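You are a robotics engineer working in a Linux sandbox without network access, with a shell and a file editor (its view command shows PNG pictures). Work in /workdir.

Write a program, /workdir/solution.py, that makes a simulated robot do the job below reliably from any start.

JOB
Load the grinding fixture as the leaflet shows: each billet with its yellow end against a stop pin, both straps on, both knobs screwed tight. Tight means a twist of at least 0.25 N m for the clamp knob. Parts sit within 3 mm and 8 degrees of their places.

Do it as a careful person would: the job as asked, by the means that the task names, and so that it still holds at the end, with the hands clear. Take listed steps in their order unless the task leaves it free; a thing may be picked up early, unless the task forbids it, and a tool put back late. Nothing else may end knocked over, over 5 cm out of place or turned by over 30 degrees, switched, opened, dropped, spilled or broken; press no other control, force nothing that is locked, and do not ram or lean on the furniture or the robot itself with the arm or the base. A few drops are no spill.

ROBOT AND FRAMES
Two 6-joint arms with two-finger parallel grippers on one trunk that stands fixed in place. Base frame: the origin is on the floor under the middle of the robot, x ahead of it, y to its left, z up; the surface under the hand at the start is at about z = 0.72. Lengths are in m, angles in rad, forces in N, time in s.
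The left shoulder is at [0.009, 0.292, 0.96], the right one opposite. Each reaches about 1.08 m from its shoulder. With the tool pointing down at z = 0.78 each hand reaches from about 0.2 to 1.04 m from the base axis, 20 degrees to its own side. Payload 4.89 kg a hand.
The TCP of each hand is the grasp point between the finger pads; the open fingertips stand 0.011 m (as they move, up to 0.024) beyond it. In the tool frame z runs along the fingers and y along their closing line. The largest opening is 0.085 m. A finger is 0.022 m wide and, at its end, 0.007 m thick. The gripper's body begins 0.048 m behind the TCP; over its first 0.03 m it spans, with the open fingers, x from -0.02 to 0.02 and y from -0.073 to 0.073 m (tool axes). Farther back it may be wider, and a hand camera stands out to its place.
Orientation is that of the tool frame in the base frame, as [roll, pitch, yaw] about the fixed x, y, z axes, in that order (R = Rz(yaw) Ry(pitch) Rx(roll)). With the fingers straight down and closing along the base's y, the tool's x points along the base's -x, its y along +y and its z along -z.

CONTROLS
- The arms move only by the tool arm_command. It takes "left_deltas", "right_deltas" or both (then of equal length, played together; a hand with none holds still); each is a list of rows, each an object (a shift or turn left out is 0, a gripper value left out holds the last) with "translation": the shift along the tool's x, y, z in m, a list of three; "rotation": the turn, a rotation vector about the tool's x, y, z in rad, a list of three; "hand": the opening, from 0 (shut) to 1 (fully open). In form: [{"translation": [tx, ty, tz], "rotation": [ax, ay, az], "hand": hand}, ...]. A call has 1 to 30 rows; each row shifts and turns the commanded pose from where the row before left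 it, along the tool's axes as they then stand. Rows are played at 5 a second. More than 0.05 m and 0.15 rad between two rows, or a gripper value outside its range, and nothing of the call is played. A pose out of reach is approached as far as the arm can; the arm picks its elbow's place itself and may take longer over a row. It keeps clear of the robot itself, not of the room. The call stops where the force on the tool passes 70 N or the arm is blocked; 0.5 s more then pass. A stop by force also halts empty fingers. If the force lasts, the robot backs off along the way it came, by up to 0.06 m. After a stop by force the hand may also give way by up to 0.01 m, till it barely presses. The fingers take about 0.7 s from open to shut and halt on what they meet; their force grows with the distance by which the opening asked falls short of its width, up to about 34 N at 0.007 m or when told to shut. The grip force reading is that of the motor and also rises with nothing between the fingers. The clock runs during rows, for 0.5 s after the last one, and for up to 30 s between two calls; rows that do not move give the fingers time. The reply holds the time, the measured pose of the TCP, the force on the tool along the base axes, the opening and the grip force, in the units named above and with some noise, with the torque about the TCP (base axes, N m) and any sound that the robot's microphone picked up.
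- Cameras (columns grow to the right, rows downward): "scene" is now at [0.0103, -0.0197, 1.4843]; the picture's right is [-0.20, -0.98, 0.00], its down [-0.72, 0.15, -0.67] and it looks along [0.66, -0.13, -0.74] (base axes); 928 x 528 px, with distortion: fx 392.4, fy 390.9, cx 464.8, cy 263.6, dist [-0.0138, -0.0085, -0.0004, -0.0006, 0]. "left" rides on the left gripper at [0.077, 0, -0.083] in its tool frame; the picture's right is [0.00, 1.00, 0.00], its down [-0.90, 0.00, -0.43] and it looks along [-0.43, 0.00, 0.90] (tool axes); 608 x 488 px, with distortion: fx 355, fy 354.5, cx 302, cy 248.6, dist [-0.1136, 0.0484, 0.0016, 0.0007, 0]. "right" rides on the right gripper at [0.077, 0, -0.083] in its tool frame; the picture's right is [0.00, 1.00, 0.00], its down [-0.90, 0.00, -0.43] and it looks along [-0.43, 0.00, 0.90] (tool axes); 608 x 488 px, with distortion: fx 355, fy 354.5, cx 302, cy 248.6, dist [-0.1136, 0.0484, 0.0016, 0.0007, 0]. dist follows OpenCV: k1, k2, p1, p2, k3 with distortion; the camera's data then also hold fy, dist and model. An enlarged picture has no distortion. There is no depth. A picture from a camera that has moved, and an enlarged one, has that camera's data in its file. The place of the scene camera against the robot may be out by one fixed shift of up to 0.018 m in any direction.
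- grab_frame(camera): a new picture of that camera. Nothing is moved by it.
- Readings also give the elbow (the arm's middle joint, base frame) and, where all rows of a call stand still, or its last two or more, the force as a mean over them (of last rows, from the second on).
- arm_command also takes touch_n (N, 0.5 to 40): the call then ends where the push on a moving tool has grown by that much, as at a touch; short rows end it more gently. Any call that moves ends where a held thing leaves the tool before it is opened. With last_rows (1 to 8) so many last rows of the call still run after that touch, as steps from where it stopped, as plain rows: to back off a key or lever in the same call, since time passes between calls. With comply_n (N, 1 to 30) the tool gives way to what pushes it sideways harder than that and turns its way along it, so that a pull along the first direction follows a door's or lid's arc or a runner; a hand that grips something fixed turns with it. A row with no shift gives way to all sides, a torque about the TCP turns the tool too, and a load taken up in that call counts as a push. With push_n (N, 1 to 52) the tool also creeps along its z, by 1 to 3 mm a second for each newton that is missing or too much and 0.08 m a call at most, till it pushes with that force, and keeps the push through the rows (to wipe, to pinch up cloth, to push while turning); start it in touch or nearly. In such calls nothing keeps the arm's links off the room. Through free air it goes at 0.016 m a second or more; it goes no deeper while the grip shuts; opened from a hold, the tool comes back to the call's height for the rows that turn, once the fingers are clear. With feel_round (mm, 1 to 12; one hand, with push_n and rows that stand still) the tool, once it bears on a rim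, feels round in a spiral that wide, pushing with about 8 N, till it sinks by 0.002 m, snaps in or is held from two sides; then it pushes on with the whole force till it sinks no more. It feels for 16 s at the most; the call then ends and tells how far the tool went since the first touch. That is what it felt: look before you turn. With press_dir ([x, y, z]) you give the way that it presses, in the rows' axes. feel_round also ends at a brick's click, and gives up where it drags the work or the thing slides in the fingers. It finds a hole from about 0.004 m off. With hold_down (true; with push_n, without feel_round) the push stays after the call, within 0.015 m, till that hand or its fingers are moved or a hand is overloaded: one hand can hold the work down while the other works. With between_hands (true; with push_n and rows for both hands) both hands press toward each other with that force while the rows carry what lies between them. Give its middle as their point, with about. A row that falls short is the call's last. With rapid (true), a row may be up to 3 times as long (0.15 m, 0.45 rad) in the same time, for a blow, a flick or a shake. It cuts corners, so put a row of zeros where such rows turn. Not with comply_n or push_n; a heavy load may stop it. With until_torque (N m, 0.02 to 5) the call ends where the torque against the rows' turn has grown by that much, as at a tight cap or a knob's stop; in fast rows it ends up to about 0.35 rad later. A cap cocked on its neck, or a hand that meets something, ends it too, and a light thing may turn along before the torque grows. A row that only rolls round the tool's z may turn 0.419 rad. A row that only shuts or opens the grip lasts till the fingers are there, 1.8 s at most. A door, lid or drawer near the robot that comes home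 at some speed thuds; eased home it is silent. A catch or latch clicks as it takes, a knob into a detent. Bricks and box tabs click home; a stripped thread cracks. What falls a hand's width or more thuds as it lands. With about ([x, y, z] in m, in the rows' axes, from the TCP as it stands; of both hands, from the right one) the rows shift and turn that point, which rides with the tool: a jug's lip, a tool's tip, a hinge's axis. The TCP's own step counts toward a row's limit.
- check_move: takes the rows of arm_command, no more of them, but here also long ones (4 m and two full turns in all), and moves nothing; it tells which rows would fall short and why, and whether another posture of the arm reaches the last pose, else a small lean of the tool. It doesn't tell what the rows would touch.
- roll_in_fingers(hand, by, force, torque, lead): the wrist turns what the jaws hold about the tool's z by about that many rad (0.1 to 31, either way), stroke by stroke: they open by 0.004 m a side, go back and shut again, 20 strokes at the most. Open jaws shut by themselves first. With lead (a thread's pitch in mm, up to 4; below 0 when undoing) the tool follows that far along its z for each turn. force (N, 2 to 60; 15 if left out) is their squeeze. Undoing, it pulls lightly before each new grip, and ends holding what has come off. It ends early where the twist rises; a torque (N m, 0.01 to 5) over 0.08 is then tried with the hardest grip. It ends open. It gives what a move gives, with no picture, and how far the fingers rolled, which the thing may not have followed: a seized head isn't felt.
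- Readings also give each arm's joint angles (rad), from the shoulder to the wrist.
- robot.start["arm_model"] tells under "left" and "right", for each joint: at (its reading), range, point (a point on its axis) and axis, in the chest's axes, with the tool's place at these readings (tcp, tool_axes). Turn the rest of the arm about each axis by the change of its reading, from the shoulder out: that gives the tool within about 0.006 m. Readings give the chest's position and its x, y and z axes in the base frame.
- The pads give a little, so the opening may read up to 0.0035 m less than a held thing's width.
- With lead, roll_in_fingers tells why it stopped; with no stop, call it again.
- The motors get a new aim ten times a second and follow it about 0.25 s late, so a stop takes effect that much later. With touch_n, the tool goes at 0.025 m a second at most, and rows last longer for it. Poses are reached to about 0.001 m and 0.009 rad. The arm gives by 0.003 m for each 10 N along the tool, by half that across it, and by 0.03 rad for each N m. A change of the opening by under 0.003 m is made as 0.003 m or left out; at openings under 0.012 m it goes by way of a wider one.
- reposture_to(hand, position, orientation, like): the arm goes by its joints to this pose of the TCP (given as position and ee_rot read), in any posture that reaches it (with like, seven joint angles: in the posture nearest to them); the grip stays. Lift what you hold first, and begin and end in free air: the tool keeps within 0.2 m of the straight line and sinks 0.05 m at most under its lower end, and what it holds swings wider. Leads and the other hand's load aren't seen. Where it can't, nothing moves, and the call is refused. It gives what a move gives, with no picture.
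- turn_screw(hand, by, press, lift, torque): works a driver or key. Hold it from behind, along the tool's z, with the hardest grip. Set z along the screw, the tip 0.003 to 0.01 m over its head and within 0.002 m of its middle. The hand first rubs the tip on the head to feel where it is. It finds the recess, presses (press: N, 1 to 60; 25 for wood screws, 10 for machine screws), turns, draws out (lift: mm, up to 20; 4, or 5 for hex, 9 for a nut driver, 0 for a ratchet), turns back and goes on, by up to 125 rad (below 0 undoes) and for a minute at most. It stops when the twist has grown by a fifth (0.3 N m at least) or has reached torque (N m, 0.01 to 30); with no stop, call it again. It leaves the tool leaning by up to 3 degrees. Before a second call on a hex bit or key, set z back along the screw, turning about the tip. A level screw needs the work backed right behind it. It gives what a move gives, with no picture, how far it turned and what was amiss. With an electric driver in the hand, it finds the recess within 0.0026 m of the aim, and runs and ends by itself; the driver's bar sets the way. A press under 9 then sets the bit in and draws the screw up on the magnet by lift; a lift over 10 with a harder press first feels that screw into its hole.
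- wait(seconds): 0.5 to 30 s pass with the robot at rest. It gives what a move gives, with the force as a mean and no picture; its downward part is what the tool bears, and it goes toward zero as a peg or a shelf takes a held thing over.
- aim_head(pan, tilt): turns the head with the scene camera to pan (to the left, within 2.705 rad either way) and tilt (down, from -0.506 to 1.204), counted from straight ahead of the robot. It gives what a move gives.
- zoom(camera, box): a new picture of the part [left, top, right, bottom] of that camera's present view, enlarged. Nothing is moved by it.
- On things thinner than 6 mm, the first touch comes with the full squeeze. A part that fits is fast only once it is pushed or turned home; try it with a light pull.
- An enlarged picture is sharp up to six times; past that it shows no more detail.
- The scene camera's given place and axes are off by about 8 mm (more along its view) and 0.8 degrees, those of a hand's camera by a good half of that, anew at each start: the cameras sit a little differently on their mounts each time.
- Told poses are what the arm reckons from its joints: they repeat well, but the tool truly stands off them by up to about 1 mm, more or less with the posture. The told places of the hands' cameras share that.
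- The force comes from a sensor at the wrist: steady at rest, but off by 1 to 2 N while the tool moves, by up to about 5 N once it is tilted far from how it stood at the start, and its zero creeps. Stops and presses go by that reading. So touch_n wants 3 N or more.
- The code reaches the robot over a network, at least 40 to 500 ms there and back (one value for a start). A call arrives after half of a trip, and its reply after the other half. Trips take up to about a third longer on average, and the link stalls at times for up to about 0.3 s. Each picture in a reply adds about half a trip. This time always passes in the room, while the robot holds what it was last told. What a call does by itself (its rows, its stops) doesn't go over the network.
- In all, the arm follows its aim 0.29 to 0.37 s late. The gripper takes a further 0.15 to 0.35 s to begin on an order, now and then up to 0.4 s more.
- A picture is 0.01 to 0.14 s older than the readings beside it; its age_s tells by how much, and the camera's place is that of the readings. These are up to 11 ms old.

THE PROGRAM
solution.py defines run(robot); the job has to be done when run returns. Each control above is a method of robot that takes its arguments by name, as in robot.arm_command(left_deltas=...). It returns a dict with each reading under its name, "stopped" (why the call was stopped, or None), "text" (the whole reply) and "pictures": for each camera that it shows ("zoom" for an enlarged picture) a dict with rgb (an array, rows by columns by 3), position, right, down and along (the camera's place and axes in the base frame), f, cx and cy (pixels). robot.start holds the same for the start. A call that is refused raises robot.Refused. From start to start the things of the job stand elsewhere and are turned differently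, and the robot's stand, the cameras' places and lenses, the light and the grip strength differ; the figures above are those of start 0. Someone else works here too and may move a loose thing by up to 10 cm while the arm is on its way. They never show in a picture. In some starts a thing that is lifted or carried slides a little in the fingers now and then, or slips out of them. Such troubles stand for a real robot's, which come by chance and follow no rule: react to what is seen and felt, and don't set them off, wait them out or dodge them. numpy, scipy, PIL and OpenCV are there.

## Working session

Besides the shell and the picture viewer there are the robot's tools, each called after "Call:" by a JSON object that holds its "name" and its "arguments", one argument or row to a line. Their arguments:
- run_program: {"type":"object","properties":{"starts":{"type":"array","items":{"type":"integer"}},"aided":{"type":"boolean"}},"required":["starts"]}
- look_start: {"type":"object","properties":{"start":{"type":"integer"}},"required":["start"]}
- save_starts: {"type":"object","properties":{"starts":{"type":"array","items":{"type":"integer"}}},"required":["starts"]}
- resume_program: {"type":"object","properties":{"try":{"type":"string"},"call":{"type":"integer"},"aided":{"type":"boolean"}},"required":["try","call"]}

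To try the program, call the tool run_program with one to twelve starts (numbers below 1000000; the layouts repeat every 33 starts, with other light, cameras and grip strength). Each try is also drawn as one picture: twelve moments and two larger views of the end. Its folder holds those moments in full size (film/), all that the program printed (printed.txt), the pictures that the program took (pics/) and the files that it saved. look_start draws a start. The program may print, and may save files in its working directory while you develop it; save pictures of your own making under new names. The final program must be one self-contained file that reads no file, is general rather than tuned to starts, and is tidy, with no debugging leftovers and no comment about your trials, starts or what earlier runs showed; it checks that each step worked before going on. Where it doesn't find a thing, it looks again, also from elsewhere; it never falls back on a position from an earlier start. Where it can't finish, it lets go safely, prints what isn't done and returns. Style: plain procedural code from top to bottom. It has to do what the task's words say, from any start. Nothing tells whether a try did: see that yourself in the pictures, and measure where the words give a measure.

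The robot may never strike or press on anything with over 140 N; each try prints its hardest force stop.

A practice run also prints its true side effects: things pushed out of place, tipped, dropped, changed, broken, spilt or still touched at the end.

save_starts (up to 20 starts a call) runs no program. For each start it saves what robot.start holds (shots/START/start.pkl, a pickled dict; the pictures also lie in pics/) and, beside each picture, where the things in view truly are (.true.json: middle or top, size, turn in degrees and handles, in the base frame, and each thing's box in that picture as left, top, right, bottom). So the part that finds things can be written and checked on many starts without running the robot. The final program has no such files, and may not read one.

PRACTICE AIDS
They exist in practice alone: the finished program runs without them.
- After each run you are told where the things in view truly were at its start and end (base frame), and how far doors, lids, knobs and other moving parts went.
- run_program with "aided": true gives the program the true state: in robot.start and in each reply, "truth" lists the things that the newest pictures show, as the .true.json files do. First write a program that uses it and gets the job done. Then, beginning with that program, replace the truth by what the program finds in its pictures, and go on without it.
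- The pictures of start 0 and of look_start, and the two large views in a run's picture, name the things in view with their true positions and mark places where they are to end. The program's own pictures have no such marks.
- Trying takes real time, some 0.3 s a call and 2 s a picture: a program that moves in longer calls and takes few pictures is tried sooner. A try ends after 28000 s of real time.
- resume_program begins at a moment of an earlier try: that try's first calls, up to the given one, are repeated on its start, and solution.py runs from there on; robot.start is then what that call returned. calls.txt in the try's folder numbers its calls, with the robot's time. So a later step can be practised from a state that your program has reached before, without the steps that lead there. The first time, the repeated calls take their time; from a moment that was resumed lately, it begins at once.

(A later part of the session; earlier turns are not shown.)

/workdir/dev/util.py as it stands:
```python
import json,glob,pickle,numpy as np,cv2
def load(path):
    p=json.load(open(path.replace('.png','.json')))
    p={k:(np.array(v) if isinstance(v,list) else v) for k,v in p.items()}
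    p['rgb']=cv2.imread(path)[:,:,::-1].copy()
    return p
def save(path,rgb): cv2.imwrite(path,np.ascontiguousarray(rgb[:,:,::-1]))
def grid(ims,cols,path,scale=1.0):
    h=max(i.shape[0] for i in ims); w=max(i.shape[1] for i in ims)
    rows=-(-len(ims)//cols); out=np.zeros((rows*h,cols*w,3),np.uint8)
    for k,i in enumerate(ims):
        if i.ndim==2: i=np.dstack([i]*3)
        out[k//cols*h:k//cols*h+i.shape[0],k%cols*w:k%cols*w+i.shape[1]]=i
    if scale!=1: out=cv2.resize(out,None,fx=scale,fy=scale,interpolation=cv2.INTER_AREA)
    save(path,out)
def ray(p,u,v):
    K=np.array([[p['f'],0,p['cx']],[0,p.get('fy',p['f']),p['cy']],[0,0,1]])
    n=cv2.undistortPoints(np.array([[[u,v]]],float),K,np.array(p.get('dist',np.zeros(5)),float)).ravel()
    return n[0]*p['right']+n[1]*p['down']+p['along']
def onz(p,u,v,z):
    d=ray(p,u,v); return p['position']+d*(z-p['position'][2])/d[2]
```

View /tmp/a.png

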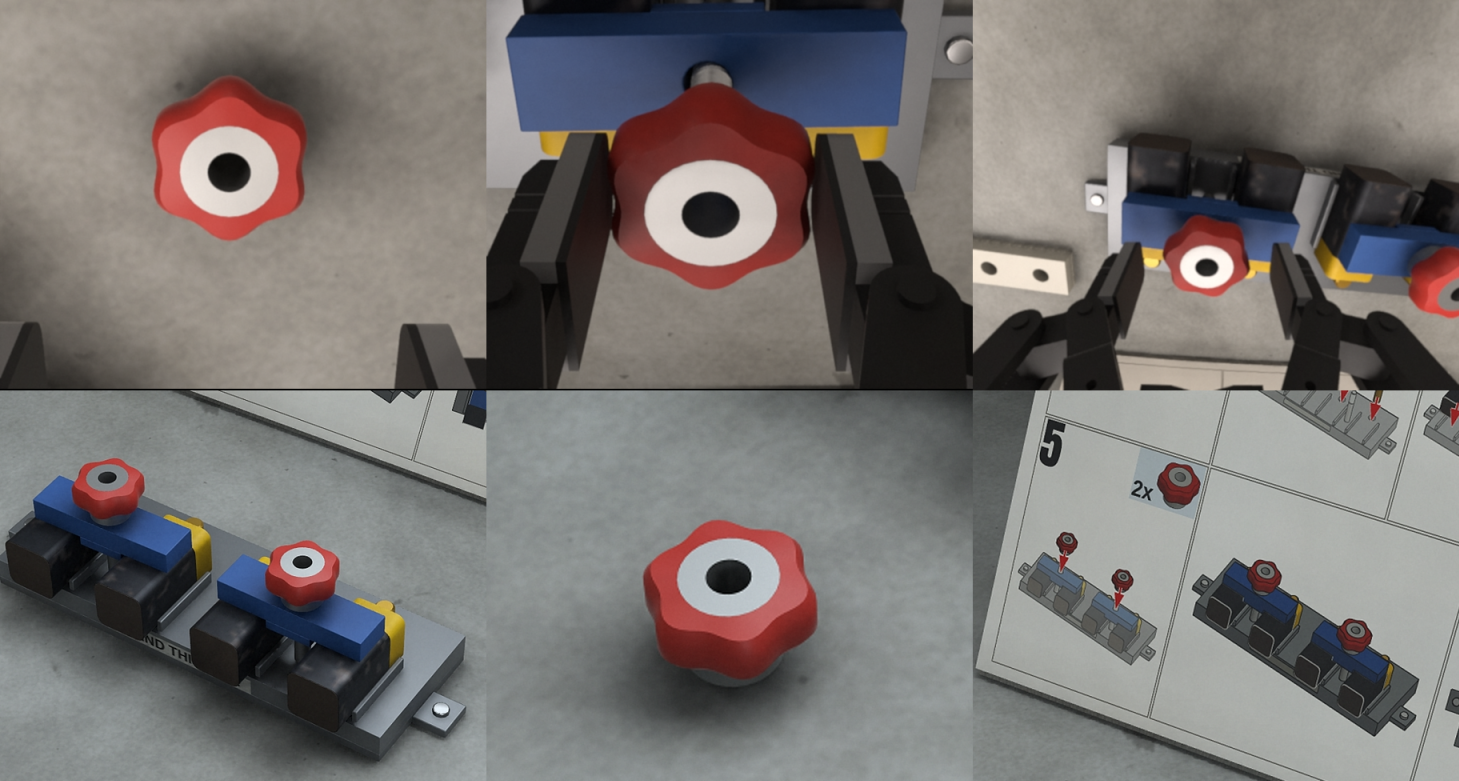

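```bash
cd /workdir/dev; cat > p1_base.py <<'E'
"""Load the grinding fixture in the leaflet's order: stop pins, billets, straps, knobs.

The head camera finds the fixture and the loose parts. Both hand cameras are calibrated on the
fixture; they measure each part before it is gripped, in the fingers, and in its place. A part
that no hand can take straight to its place is first set down, upright, in front of the fixture.
Poses are 4 x 4 matrices in the base frame; lengths are in m, angles in rad.
"""
from types import SimpleNamespace

import cv2
import numpy as np
from scipy.ndimage import map_coordinates
from scipy.optimize import least_squares
from scipy.signal import fftconvolve
from scipy.spatial.transform import Rotation

ARMS = ("right", "left")
UP = np.array([0.0, 0.0, 1.0])
BENCH_Z = 0.72

# The fixture's frame: on the bench between the studs, x along the plate, y toward the stop pins.
PLATE_TOP, RIB_TOP, STUD_TOP = 0.020, 0.028, 0.0817
PLATE_HALF, PLATE_FRONT, PLATE_BACK = 0.135, -0.0288, 0.0662
LANES = (-0.098, -0.034, 0.034, 0.098)
STUDS = (-0.066, 0.066)
HOLE_Y = 0.0356
WORK_AREA = ((-0.50, 0.52), (-0.32, 0.36))

# What is known while the program runs.
S = SimpleNamespace()


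# ---------------------------------------------------------------- geometry

def frame(position=(0, 0, 0), yaw=0.0, pitch=0.0, roll=0.0):
    pose = np.eye(4)
    pose[:3, :3] = Rotation.from_euler("xyz", [roll, pitch, yaw]).as_matrix()
    pose[:3, 3] = position
    return pose


def nudge(shift_and_turn):
    pose = np.eye(4)
    pose[:3, :3] = Rotation.from_rotvec(shift_and_turn[3:]).as_matrix()
    pose[:3, 3] = shift_and_turn[:3]
    return pose


def tool_frame(position, yaw, tilt=0.0):
    """Fingers down, the camera's side toward yaw; a tilt points the fingers toward that side."""
    return frame(position, yaw, -tilt, np.pi)


def shifted(pose, shift):
    pose = pose.copy()
    pose[..., :3, 3] += shift
    return pose


def backed(pose, distance):
    return shifted(pose, -distance * pose[..., :3, 2])


def apply(pose, points):
    return np.asarray(points) @ pose[:3, :3].T + pose[:3, 3]


def inverse(pose):
    return np.linalg.inv(pose)


def yaw_of(pose):
    return np.arctan2(pose[1, 0], pose[0, 0])


def angle_between(a, b):
    return np.arccos(np.clip((np.trace(a[:3, :3].T @ b[:3, :3]) - 1) / 2, -1, 1))


def distance_between(a, b):
    return np.linalg.norm(a[:3, 3] - b[:3, 3])


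def wrapped(angle):
    return (angle + np.pi) % (2 * np.pi) - np.pi


def circle(radius, z=0.0, count=24):
    angles = np.arange(count) * 2 * np.pi / count
    return np.c_[radius * np.cos(angles), radius * np.sin(angles), np.full(count, z)]


def corners(xs, ys, zs):
    return np.array([(x, y, z) for x in xs for y in ys for z in zs], float)


# ---------------------------------------------------------------- pictures

def told_pose(picture):
    pose = np.eye(4)
    pose[:3] = np.array([picture[key] for key in ("right", "down", "along", "position")]).T
    return pose


def view_of(camera, picture):
    return SimpleNamespace(camera=camera, told=told_pose(picture), rgb=np.asarray(picture["rgb"]),
                           f=picture["f"], centre=np.array([picture["cx"], picture["cy"]]))


def camera_pose(view, mount=None):
    return view.told @ nudge(S.mount[view.camera] if mount is None else mount)


def project(view, points, mount=None):
    seen = apply(inverse(camera_pose(view, mount)), points)
    return view.centre + view.f * seen[..., :2] / np.maximum(seen[..., 2:], 0.01)


def at_height(view, pixel, z):
    pose = camera_pose(view)
    ray = pose[:3, :3] @ np.append((pixel - view.centre) / view.f, 1.0)
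    return pose[:3, 3] + ray * (z - pose[2, 3]) / min(ray[2], -0.01)


def pixels_per_metre(view, point):
    return view.f / max(apply(inverse(camera_pose(view)), point)[2], 0.02)


def sample(image, pixels):
    return map_coordinates(image, [pixels[..., 1], pixels[..., 0]], order=1, mode="nearest")


def in_picture(view, pixels, margin=3):
    height, width = view.rgb.shape[:2]
    return ((pixels >= margin) & (pixels < [width - margin, height - margin])).all(axis=-1)


def grey_of(view):
    """The logarithm of the brightness, so that contrasts don't depend on the light."""
    return np.log(cv2.GaussianBlur(view.rgb.astype(np.float32).mean(axis=2), (0, 0), 0.7) + 25)


def find_edges(image, pixels, normals, signs, reach, least):
    """Along each normal, the best step that rises (sign 1), falls (-1) or does either (0)."""
    offsets = np.arange(-reach, reach + 0.1, 0.2)
    line = pixels[:, None] + offsets[:, None] * normals[:, None]
    step = sample(image, line + normals[:, None]) - sample(image, line - normals[:, None])
    step = np.where(signs[:, None] == 0, np.abs(step), step * signs[:, None])
    best = (step * (1 - 0.3 * (offsets / reach) ** 2)).argmax(axis=1)
    rows = np.arange(len(pixels))
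    found = (step[rows, best] > least) & (best > 0) & (best < len(offsets) - 1)
    return found, line[rows, best]


# ---------------------------------------------------------------- the fixture and its neighbours

def fixture_edges(ribs=False):
    """Points on the fixture's edges, their outward normals, and how the brightness changes."""
    ring, along = circle(1.0), np.linspace(-0.95, 0.95, 24)
    middle, half = (PLATE_BACK + PLATE_FRONT) / 2, (PLATE_BACK - PLATE_FRONT) / 2
    edges = [(0.0061 * ring + (x, HOLE_Y, PLATE_TOP), ring, 1) for x in LANES]
    for side in (-1, 1):
        edges.append((corners(along * PLATE_HALF, [middle + side * half], [PLATE_TOP]),
                      (0, side, 0), min(side, 0)))
        edges.append((corners([side * PLATE_HALF], middle + along * half, [PLATE_TOP]),
                      (side, 0, 0), 0))
        if ribs:
            edges += [(corners([x + side * 0.019], along * 0.025, [PLATE_TOP]), (1, 0, 0), 0)
                      for x in LANES]
    if not ribs:
        edges += [(0.004 * ring + (x, 0, STUD_TOP), ring, -1) for x in STUDS]
    return (np.vstack([points for points, _, _ in edges]),
            np.vstack([np.broadcast_to(normal, (24, 3)) for _, normal, _ in edges]),
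            np.repeat([sign for _, _, sign in edges], 24))


def seek_fixture(view, centre, span, yaws):
    """Match the directions of the fixture's edges in a top view; gives the pose and its score."""
    cell = 0.002
    axis = np.arange(-span, span, cell)
    x, y = np.meshgrid(centre[0] + axis, centre[1] + axis)
    pixels = project(view, np.dstack([x, y, np.full_like(x, BENCH_Z + PLATE_TOP + 0.002)]))
    blur = max(0.4 * cell * pixels_per_metre(view, [*centre[:2], BENCH_Z]), 0.3)
    top = sample(cv2.GaussianBlur(grey_of(view), (0, 0), blur), pixels)
    slope = np.gradient(top, axis=1) + 1j * np.gradient(top, axis=0)
    field = slope ** 2 / (np.abs(slope) ** 2 + 0.03 ** 2) * in_picture(view, pixels)
    points, normals, _ = fixture_edges(ribs=True)
    best, best_score = None, 0.0
    for yaw in yaws:
        turn = frame(yaw=yaw)
        cells = np.round(apply(turn, points)[:, :2] / cell).astype(int)
        pattern = np.zeros((161, 161), complex)
        np.add.at(pattern, (80 - cells[:, 1], 80 - cells[:, 0]),
                  (apply(turn, normals) @ [1, -1j, 0]) ** 2)
        score = fftconvolve(field, pattern, "same").real.astype(np.float32) / len(points)
        score = cv2.GaussianBlur(score, (0, 0), 0.7)
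        peak = np.unravel_index(score.argmax(), score.shape)
        if score[peak] > best_score:
            best, best_score = frame([x[peak], y[peak], BENCH_Z], yaw), score[peak]
    return best, best_score


def fit_fixture(views, guesses, firmness):
    """Fit the fixture's pose and the camera's place on its mount to the edges in the views.

    Each view's guess is where the fixture seems to be in it. firmness says, for x, y, z and yaw,
    how far the result may stray from the first guess. Gives pose, mount, and the share that fits.
    """
    points, normals, signs = fixture_edges()
    tangents = np.cross(UP, normals)
    greys = [grey_of(view) for view in views]
    start = np.append(guesses[0][:3, 3], yaw_of(guesses[0]))
    spread = np.r_[0.008, 0.008, 0.012, 0.012, 0.012, 0.012, firmness]
    values = np.zeros(10)

    def pose_of(v):
        return frame(start[:3] + v[6:9], start[3] + v[9])

    def misses(v):
        placed = apply(pose_of(v), points)
        return np.concatenate([((project(view, placed[found], v[:6]) - marks) * across).sum(axis=1)
                               for view, (found, marks, across) in zip(views, seen)])

    for turn, reach in enumerate((0.004, 0.003, 0.002, 0.0012, 0.0012)):
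        seen = []
        for view, grey, guess in zip(views, greys, guesses):
            pose, mount = (guess, None) if turn == 0 else (pose_of(values), values[:6])
            pixels = project(view, apply(pose, points), mount)
            along = project(view, apply(pose, points + 1e-4 * tangents), mount) - pixels
            across = along[:, ::-1] * [-1, 1] / np.linalg.norm(along, axis=1, keepdims=True)
            found, marks = find_edges(grey, pixels, across, signs,
                                      max(2.0, reach * pixels_per_metre(view, pose[:3, 3])), 0.06)
            found &= in_picture(view, pixels)
            seen.append((found, marks[found], across[found]))
        for scale in (30.0, 3.0, 1.0) if turn == 0 else (0.6,):
            values = spread * least_squares(
                lambda v: np.append(misses(v * spread), 2 * v), values / spread,
                loss="cauchy", f_scale=scale).x
    share = (np.abs(misses(values)) < 1.0).sum() / (len(points) * len(views))
    return pose_of(values), values[:6], share


def seek_bright_face(view, face, usual, spans):
    """Find a white four-cornered face near its usual pose by the contrast along its border."""
    steps = np.linspace(0.05, 0.95, 16)[:, None]
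    inner, outer = [], []
    for a, b, c in zip(face, np.roll(face, -1, axis=0), np.roll(face, -2, axis=0)):
        inward = 0.003 * (c - b) / np.linalg.norm(c - b)
        inner.append(a + steps * (b - a) + inward)
        outer.append(a + steps * (b - a) - inward)
    border, grey = np.array([np.vstack(inner), np.vstack(outer)]), grey_of(view)
    best = usual
    for span_x, span_y, span_yaw, cell in (spans + (0.004,), (0.004, 0.004, 0.03, 0.001)):
        shifts = corners(np.arange(-span_x, span_x + 1e-6, cell),
                         np.arange(-span_y, span_y + 1e-6, cell), [0]) @ best[:3, :3].T
        found = []
        for yaw in np.linspace(-span_yaw, span_yaw, 2 * int(span_yaw / (5 * cell)) + 1):
            pose = best @ frame(yaw=yaw)
            seen = sample(grey, project(view, apply(pose, border) + shifts[:, None, None]))
            score = np.clip(seen[:, 0] - seen[:, 1], -0.25, 0.25).mean(axis=1)
            found.append((score.max(), shifted(pose, shifts[score.argmax()])))
        best = max(found, key=lambda item: item[0])[1]
    return best
E
cat > t_fix.py <<'E'
import sys,time; sys.path.insert(0,'/workdir/dev')
import util,pickle,json
exec(open('/workdir/dev/p1_base.py').read())
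def undist(p):
    K=np.array([[p['f'],0,p['cx']],[0,p['fy'],p['cy']],[0,0,1]]); K2=K.copy(); K2[1,1]=p['f']
    q=dict(p); q['rgb']=cv2.undistort(p['rgb'],K,p['dist'],None,K2); return q
ims=[];out={}
for s in range(20):
    d=pickle.load(open(f'/workdir/shots/{s}/start.pkl','rb')); S.mount={'scene':np.zeros(6)}
    v=view_of('scene',undist(d['pictures']['scene'])); t=time.time()
    F,sc=seek_fixture(v,[0.75,0.0],0.5,np.radians(np.arange(-165,-14,3)))
    F2,m,share=fit_fixture([v],[F],[0.03,0.03,0.0005,0.1]); S.mount['scene']=m
    LEAF=np.array([(-0.21,0,0),(0.21,0,0),(0.21,0.138,0.265),(-0.21,0.138,0.265)])
    L=seek_bright_face(v,LEAF,F2@frame([0,0.18,0]),(0.12,0.08,0.25))
    RACK=np.array([(-0.088,-0.016,0.016),(0.088,-0.016,0.016),(0.088,0.016,0.016),(-0.088,0.016,0.016)])
    K=seek_bright_face(v,RACK,F2@frame([0.26,0.08,0]),(0.08,0.08,0.0))
    rel=lambda P:(np.round((inverse(F2)@P)[:2,3],3),round(np.degrees(yaw_of(inverse(F2)@P))))
    print(s,F2[:2,3].round(3),round(np.degrees(yaw_of(F2)),1),'score %.2f share %.2f'%(sc,share),'leaf',*rel(L),'rack',*rel(K),'%.1fs'%(time.time()-t))
    out[s]=(F2,m,L,K)
    gx,gy=np.meshgrid(np.arange(-0.65,0.6,0.003),np.arange(0.45,-0.35,-0.003))
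    im=v.rgb.copy()
    for P,f in((L,LEAF),(K,RACK)): cv2.polylines(im,[project(v,apply(P,f)).round().astype('i4')],True,(255,0,0))
    for u in project(v,apply(F2,fixture_edges()[0])): im[int(u[1]+.5),int(u[0]+.5)]=(0,255,0)
    u=project(v,apply(F2,np.dstack([gx,gy,0*gx]))).astype('f4')
    im=cv2.remap(im,u[...,0],u[...,1],cv2.INTER_LINEAR)
    cv2.rectangle(im,(50,30),(390,256),(0,255,255))
    ims.append(im)
pickle.dump(out,open('/workdir/dev/fix.pkl','wb'))
util.grid(ims,4,'/tmp/a.png')
E
python3 t_fix.py
```

```text
0 [ 0.766 -0.121] -133.9 score 0.58 share 0.84 leaf [-0.025  0.197] 2 rack [0.261 0.091] 0 1.3s
1 [0.719 0.053] -135.5 score 0.48 share 0.73 leaf [-0.124  0.134] -2 rack [0.259 0.09 ] 1 1.2s
2 [1.179 0.124] -78.4 score 0.33 share 0.38 leaf [-0.105  0.251] 5 rack [0.224 0.096] -1 1.3s
3 [ 0.801 -0.037] -136.5 score 0.46 share 0.68 leaf [-0.124  0.213] 1 rack [0.26  0.089] 0 1.2s
4 [0.804 0.142] -134.3 score 0.59 share 0.83 leaf [0.011 0.155] -5 rack [0.259 0.092] 0 1.2s
5 [0.763 0.029] -134.8 score 0.55 share 0.77 leaf [-0.121  0.215] 5 rack [0.259 0.092] 0 1.3s
6 [ 0.799 -0.019] -134.5 score 0.43 share 0.81 leaf [-0.089  0.219] -1 rack [0.26  0.093] 0 1.2s
7 [0.752 0.062] -89.9 score 0.39 share 0.91 leaf [0.05  0.227] -6 rack [0.261 0.09 ] 0 1.3s
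8 [0.685 0.092] -134.4 score 0.50 share 0.83 leaf [-0.066  0.226] 6 rack [0.264 0.091] 0 1.3s
9 [0.784 0.105] -89.9 score 0.36 share 0.83 leaf [-0.046  0.203] 1 rack [0.26  0.091] -1 1.4s
10 [0.784 0.137] -134.0 score 0.51 share 0.78 leaf [-0.039  0.233] -3 rack [0.259 0.089] 1 1.3s
11 [0.802 0.116] -134.7 score 0.60 share 0.85 leaf [-0.044  0.214] 1 rack [0.259 0.09 ] 1 1.4s
12 [0.788 0.085] -91.1 score 0.45 share 0.86 leaf [-0.013  0.22 ] 2 rack [0.259 0.09 ] 0 1.3s
13 [0.699 0.079] -135.2 score 0.64 share 0.83 leaf [0.056 0.161] 10 rack [0.261 0.091] 0 1.3s
14 [0.771 0.03 ] -133.8 score 0.47 share 0.75 leaf [-0.031  0.208] -10 rack [0.259 0.09 ] 0 1.3s
15 [0.679 0.078] -135.0 score 0.50 share 0.80 leaf [-0.033  0.223] 2 rack [0.261 0.091] 1 1.2s
16 [0.772 0.096] -91.8 score 0.45 share 0.82 leaf [0.112 0.203] -2 rack [0.259 0.09 ] 1 1.4s
17 [0.752 0.032] -134.4 score 0.41 share 0.79 leaf [-0.059  0.202] -7 rack [0.261 0.091] 1 1.3s
18 [0.791 0.024] -136.5 score 0.56 share 0.84 leaf [-0.103  0.239] -3 rack [0.259 0.09 ] 0 1.3s
19 [0.825 0.114] -134.5 score 0.54 share 0.81 leaf [0.073 0.247] -1 rack [0.258 0.09 ] 1 1.3s
```

```bash
cd /workdir; ls; ls dev runs shots | head -80; cat dev/p1_base.py
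```

```text
dev
pics
runs
shots
solution.py
start0
dev:
ex1.py
ex2.py
ex3.py
ex4.py
ex5.py
ex6.py
ex7.py
ex_lib.py
fix.pkl
geo.py
p1_base.py
t_fix.py
util.py

runs:
002_start0
003_start0
004_start0
005_start0
006_start0
007_start0
008_start0
009_start0

shots:
0
1
10
11
12
13
14
15
16
17
18
19
2
3
4
5
6
7
8
9
"""Load the grinding fixture in the leaflet's order: stop pins, billets, straps, knobs.

The head camera finds the fixture and the loose parts. Both hand cameras are calibrated on the
fixture; they measure each part before it is gripped, in the fingers, and in its place. A part
that no hand can take straight to its place is first set down, upright, in front of the fixture.
Poses are 4 x 4 matrices in the base frame; lengths are in m, angles in rad.
"""
from types import SimpleNamespace

import cv2
import numpy as np
from scipy.ndimage import map_coordinates
from scipy.optimize import least_squares
from scipy.signal import fftconvolve
from scipy.spatial.transform import Rotation

ARMS = ("right", "left")
UP = np.array([0.0, 0.0, 1.0])
BENCH_Z = 0.72

# The fixture's frame: on the bench between the studs, x along the plate, y toward the stop pins.
PLATE_TOP, RIB_TOP, STUD_TOP = 0.020, 0.028, 0.0817
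PLATE_HALF, PLATE_FRONT, PLATE_BACK = 0.135, -0.0288, 0.0662
LANES = (-0.098, -0.034, 0.034, 0.098)
STUDS = (-0.066, 0.066)
HOLE_Y = 0.0356
WORK_AREA = ((-0.50, 0.52), (-0.32, 0.36))

# What is known while the program runs.
S = SimpleNamespace()


# ---------------------------------------------------------------- geometry

def frame(position=(0, 0, 0), yaw=0.0, pitch=0.0, roll=0.0):
    pose = np.eye(4)
    pose[:3, :3] = Rotation.from_euler("xyz", [roll, pitch, yaw]).as_matrix()
    pose[:3, 3] = position
    return pose


def nudge(shift_and_turn):
    pose = np.eye(4)
    pose[:3, :3] = Rotation.from_rotvec(shift_and_turn[3:]).as_matrix()
    pose[:3, 3] = shift_and_turn[:3]
    return pose


def tool_frame(position, yaw, tilt=0.0):
    """Fingers down, the camera's side toward yaw; a tilt points the fingers toward that side."""
    return frame(position, yaw, -tilt, np.pi)


def shifted(pose, shift):
    pose = pose.copy()
    pose[..., :3, 3] += shift
    return pose


def backed(pose, distance):
    return shifted(pose, -distance * pose[..., :3, 2])


def apply(pose, points):
    return np.asarray(points) @ pose[:3, :3].T + pose[:3, 3]


def inverse(pose):
    return np.linalg.inv(pose)


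def yaw_of(pose):
    return np.arctan2(pose[1, 0], pose[0, 0])


def angle_between(a, b):
    return np.arccos(np.clip((np.trace(a[:3, :3].T @ b[:3, :3]) - 1) / 2, -1, 1))


def distance_between(a, b):
    return np.linalg.norm(a[:3, 3] - b[:3, 3])


def wrapped(angle):
    return (angle + np.pi) % (2 * np.pi) - np.pi


def circle(radius, z=0.0, count=24):
    angles = np.arange(count) * 2 * np.pi / count
    return np.c_[radius * np.cos(angles), radius * np.sin(angles), np.full(count, z)]


def corners(xs, ys, zs):
    return np.array([(x, y, z) for x in xs for y in ys for z in zs], float)


# ---------------------------------------------------------------- pictures

def told_pose(picture):
    pose = np.eye(4)
    pose[:3] = np.array([picture[key] for key in ("right", "down", "along", "position")]).T
    return pose


def view_of(camera, picture):
    return SimpleNamespace(camera=camera, told=told_pose(picture), rgb=np.asarray(picture["rgb"]),
                           f=picture["f"], centre=np.array([picture["cx"], picture["cy"]]))


def camera_pose(view, mount=None):
    return view.told @ nudge(S.mount[view.camera] if mount is None else mount)


def project(view, points, mount=None):
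    seen = apply(inverse(camera_pose(view, mount)), points)
    return view.centre + view.f * seen[..., :2] / np.maximum(seen[..., 2:], 0.01)


def at_height(view, pixel, z):
    pose = camera_pose(view)
    ray = pose[:3, :3] @ np.append((pixel - view.centre) / view.f, 1.0)
    return pose[:3, 3] + ray * (z - pose[2, 3]) / min(ray[2], -0.01)


def pixels_per_metre(view, point):
    return view.f / max(apply(inverse(camera_pose(view)), point)[2], 0.02)


def sample(image, pixels):
    return map_coordinates(image, [pixels[..., 1], pixels[..., 0]], order=1, mode="nearest")


def in_picture(view, pixels, margin=3):
    height, width = view.rgb.shape[:2]
    return ((pixels >= margin) & (pixels < [width - margin, height - margin])).all(axis=-1)


def grey_of(view):
    """The logarithm of the brightness, so that contrasts don't depend on the light."""
    return np.log(cv2.GaussianBlur(view.rgb.astype(np.float32).mean(axis=2), (0, 0), 0.7) + 25)


def find_edges(image, pixels, normals, signs, reach, least):
    """Along each normal, the best step that rises (sign 1), falls (-1) or does either (0)."""
    offsets = np.arange(-reach, reach + 0.1, 0.2)
    line = pixels[:, None] + offsets[:, None] * normals[:, None]
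    step = sample(image, line + normals[:, None]) - sample(image, line - normals[:, None])
    step = np.where(signs[:, None] == 0, np.abs(step), step * signs[:, None])
    best = (step * (1 - 0.3 * (offsets / reach) ** 2)).argmax(axis=1)
    rows = np.arange(len(pixels))
    found = (step[rows, best] > least) & (best > 0) & (best < len(offsets) - 1)
    return found, line[rows, best]


# ---------------------------------------------------------------- the fixture and its neighbours

def fixture_edges(ribs=False):
    """Points on the fixture's edges, their outward normals, and how the brightness changes."""
    ring, along = circle(1.0), np.linspace(-0.95, 0.95, 24)
    middle, half = (PLATE_BACK + PLATE_FRONT) / 2, (PLATE_BACK - PLATE_FRONT) / 2
    edges = [(0.0061 * ring + (x, HOLE_Y, PLATE_TOP), ring, 1) for x in LANES]
    for side in (-1, 1):
        edges.append((corners(along * PLATE_HALF, [middle + side * half], [PLATE_TOP]),
                      (0, side, 0), min(side, 0)))
        edges.append((corners([side * PLATE_HALF], middle + along * half, [PLATE_TOP]),
                      (side, 0, 0), 0))
        if ribs:
            edges += [(corners([x + side * 0.019], along * 0.025, [PLATE_TOP]), (1, 0, 0), 0)
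                      for x in LANES]
    if not ribs:
        edges += [(0.004 * ring + (x, 0, STUD_TOP), ring, -1) for x in STUDS]
    return (np.vstack([points for points, _, _ in edges]),
            np.vstack([np.broadcast_to(normal, (24, 3)) for _, normal, _ in edges]),
            np.repeat([sign for _, _, sign in edges], 24))


def seek_fixture(view, centre, span, yaws):
    """Match the directions of the fixture's edges in a top view; gives the pose and its score."""
    cell = 0.002
    axis = np.arange(-span, span, cell)
    x, y = np.meshgrid(centre[0] + axis, centre[1] + axis)
    pixels = project(view, np.dstack([x, y, np.full_like(x, BENCH_Z + PLATE_TOP + 0.002)]))
    blur = max(0.4 * cell * pixels_per_metre(view, [*centre[:2], BENCH_Z]), 0.3)
    top = sample(cv2.GaussianBlur(grey_of(view), (0, 0), blur), pixels)
    slope = np.gradient(top, axis=1) + 1j * np.gradient(top, axis=0)
    field = slope ** 2 / (np.abs(slope) ** 2 + 0.03 ** 2) * in_picture(view, pixels)
    points, normals, _ = fixture_edges(ribs=True)
    best, best_score = None, 0.0
    for yaw in yaws:
        turn = frame(yaw=yaw)
        cells = np.round(apply(turn, points)[:, :2] / cell).astype(int)
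        pattern = np.zeros((161, 161), complex)
        np.add.at(pattern, (80 - cells[:, 1], 80 - cells[:, 0]),
                  (apply(turn, normals) @ [1, -1j, 0]) ** 2)
        score = fftconvolve(field, pattern, "same").real.astype(np.float32) / len(points)
        score = cv2.GaussianBlur(score, (0, 0), 0.7)
        peak = np.unravel_index(score.argmax(), score.shape)
        if score[peak] > best_score:
            best, best_score = frame([x[peak], y[peak], BENCH_Z], yaw), score[peak]
    return best, best_score


def fit_fixture(views, guesses, firmness):
    """Fit the fixture's pose and the camera's place on its mount to the edges in the views.

    Each view's guess is where the fixture seems to be in it. firmness says, for x, y, z and yaw,
    how far the result may stray from the first guess. Gives pose, mount, and the share that fits.
    """
    points, normals, signs = fixture_edges()
    tangents = np.cross(UP, normals)
    greys = [grey_of(view) for view in views]
    start = np.append(guesses[0][:3, 3], yaw_of(guesses[0]))
    spread = np.r_[0.008, 0.008, 0.012, 0.012, 0.012, 0.012, firmness]
    values = np.zeros(10)

    def pose_of(v):
        return frame(start[:3] + v[6:9], start[3] + v[9])

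    def misses(v):
        placed = apply(pose_of(v), points)
        return np.concatenate([((project(view, placed[found], v[:6]) - marks) * across).sum(axis=1)
                               for view, (found, marks, across) in zip(views, seen)])

    for turn, reach in enumerate((0.004, 0.003, 0.002, 0.0012, 0.0012)):
        seen = []
        for view, grey, guess in zip(views, greys, guesses):
            pose, mount = (guess, None) if turn == 0 else (pose_of(values), values[:6])
            pixels = project(view, apply(pose, points), mount)
            along = project(view, apply(pose, points + 1e-4 * tangents), mount) - pixels
            across = along[:, ::-1] * [-1, 1] / np.linalg.norm(along, axis=1, keepdims=True)
            found, marks = find_edges(grey, pixels, across, signs,
                                      max(2.0, reach * pixels_per_metre(view, pose[:3, 3])), 0.06)
            found &= in_picture(view, pixels)
            seen.append((found, marks[found], across[found]))
        for scale in (30.0, 3.0, 1.0) if turn == 0 else (0.6,):
            values = spread * least_squares(
                lambda v: np.append(misses(v * spread), 2 * v), values / spread,
                loss="cauchy", f_scale=scale).x
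    share = (np.abs(misses(values)) < 1.0).sum() / (len(points) * len(views))
    return pose_of(values), values[:6], share


def seek_bright_face(view, face, usual, spans):
    """Find a white four-cornered face near its usual pose by the contrast along its border."""
    steps = np.linspace(0.05, 0.95, 16)[:, None]
    inner, outer = [], []
    for a, b, c in zip(face, np.roll(face, -1, axis=0), np.roll(face, -2, axis=0)):
        inward = 0.003 * (c - b) / np.linalg.norm(c - b)
        inner.append(a + steps * (b - a) + inward)
        outer.append(a + steps * (b - a) - inward)
    border, grey = np.array([np.vstack(inner), np.vstack(outer)]), grey_of(view)
    best = usual
    for span_x, span_y, span_yaw, cell in (spans + (0.004,), (0.004, 0.004, 0.03, 0.001)):
        shifts = corners(np.arange(-span_x, span_x + 1e-6, cell),
                         np.arange(-span_y, span_y + 1e-6, cell), [0]) @ best[:3, :3].T
        found = []
        for yaw in np.linspace(-span_yaw, span_yaw, 2 * int(span_yaw / (5 * cell)) + 1):
            pose = best @ frame(yaw=yaw)
            seen = sample(grey, project(view, apply(pose, border) + shifts[:, None, None]))
            score = np.clip(seen[:, 0] - seen[:, 1], -0.25, 0.25).mean(axis=1)
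            found.append((score.max(), shifted(pose, shifts[score.argmax()])))
        best = max(found, key=lambda item: item[0])[1]
    return best
```

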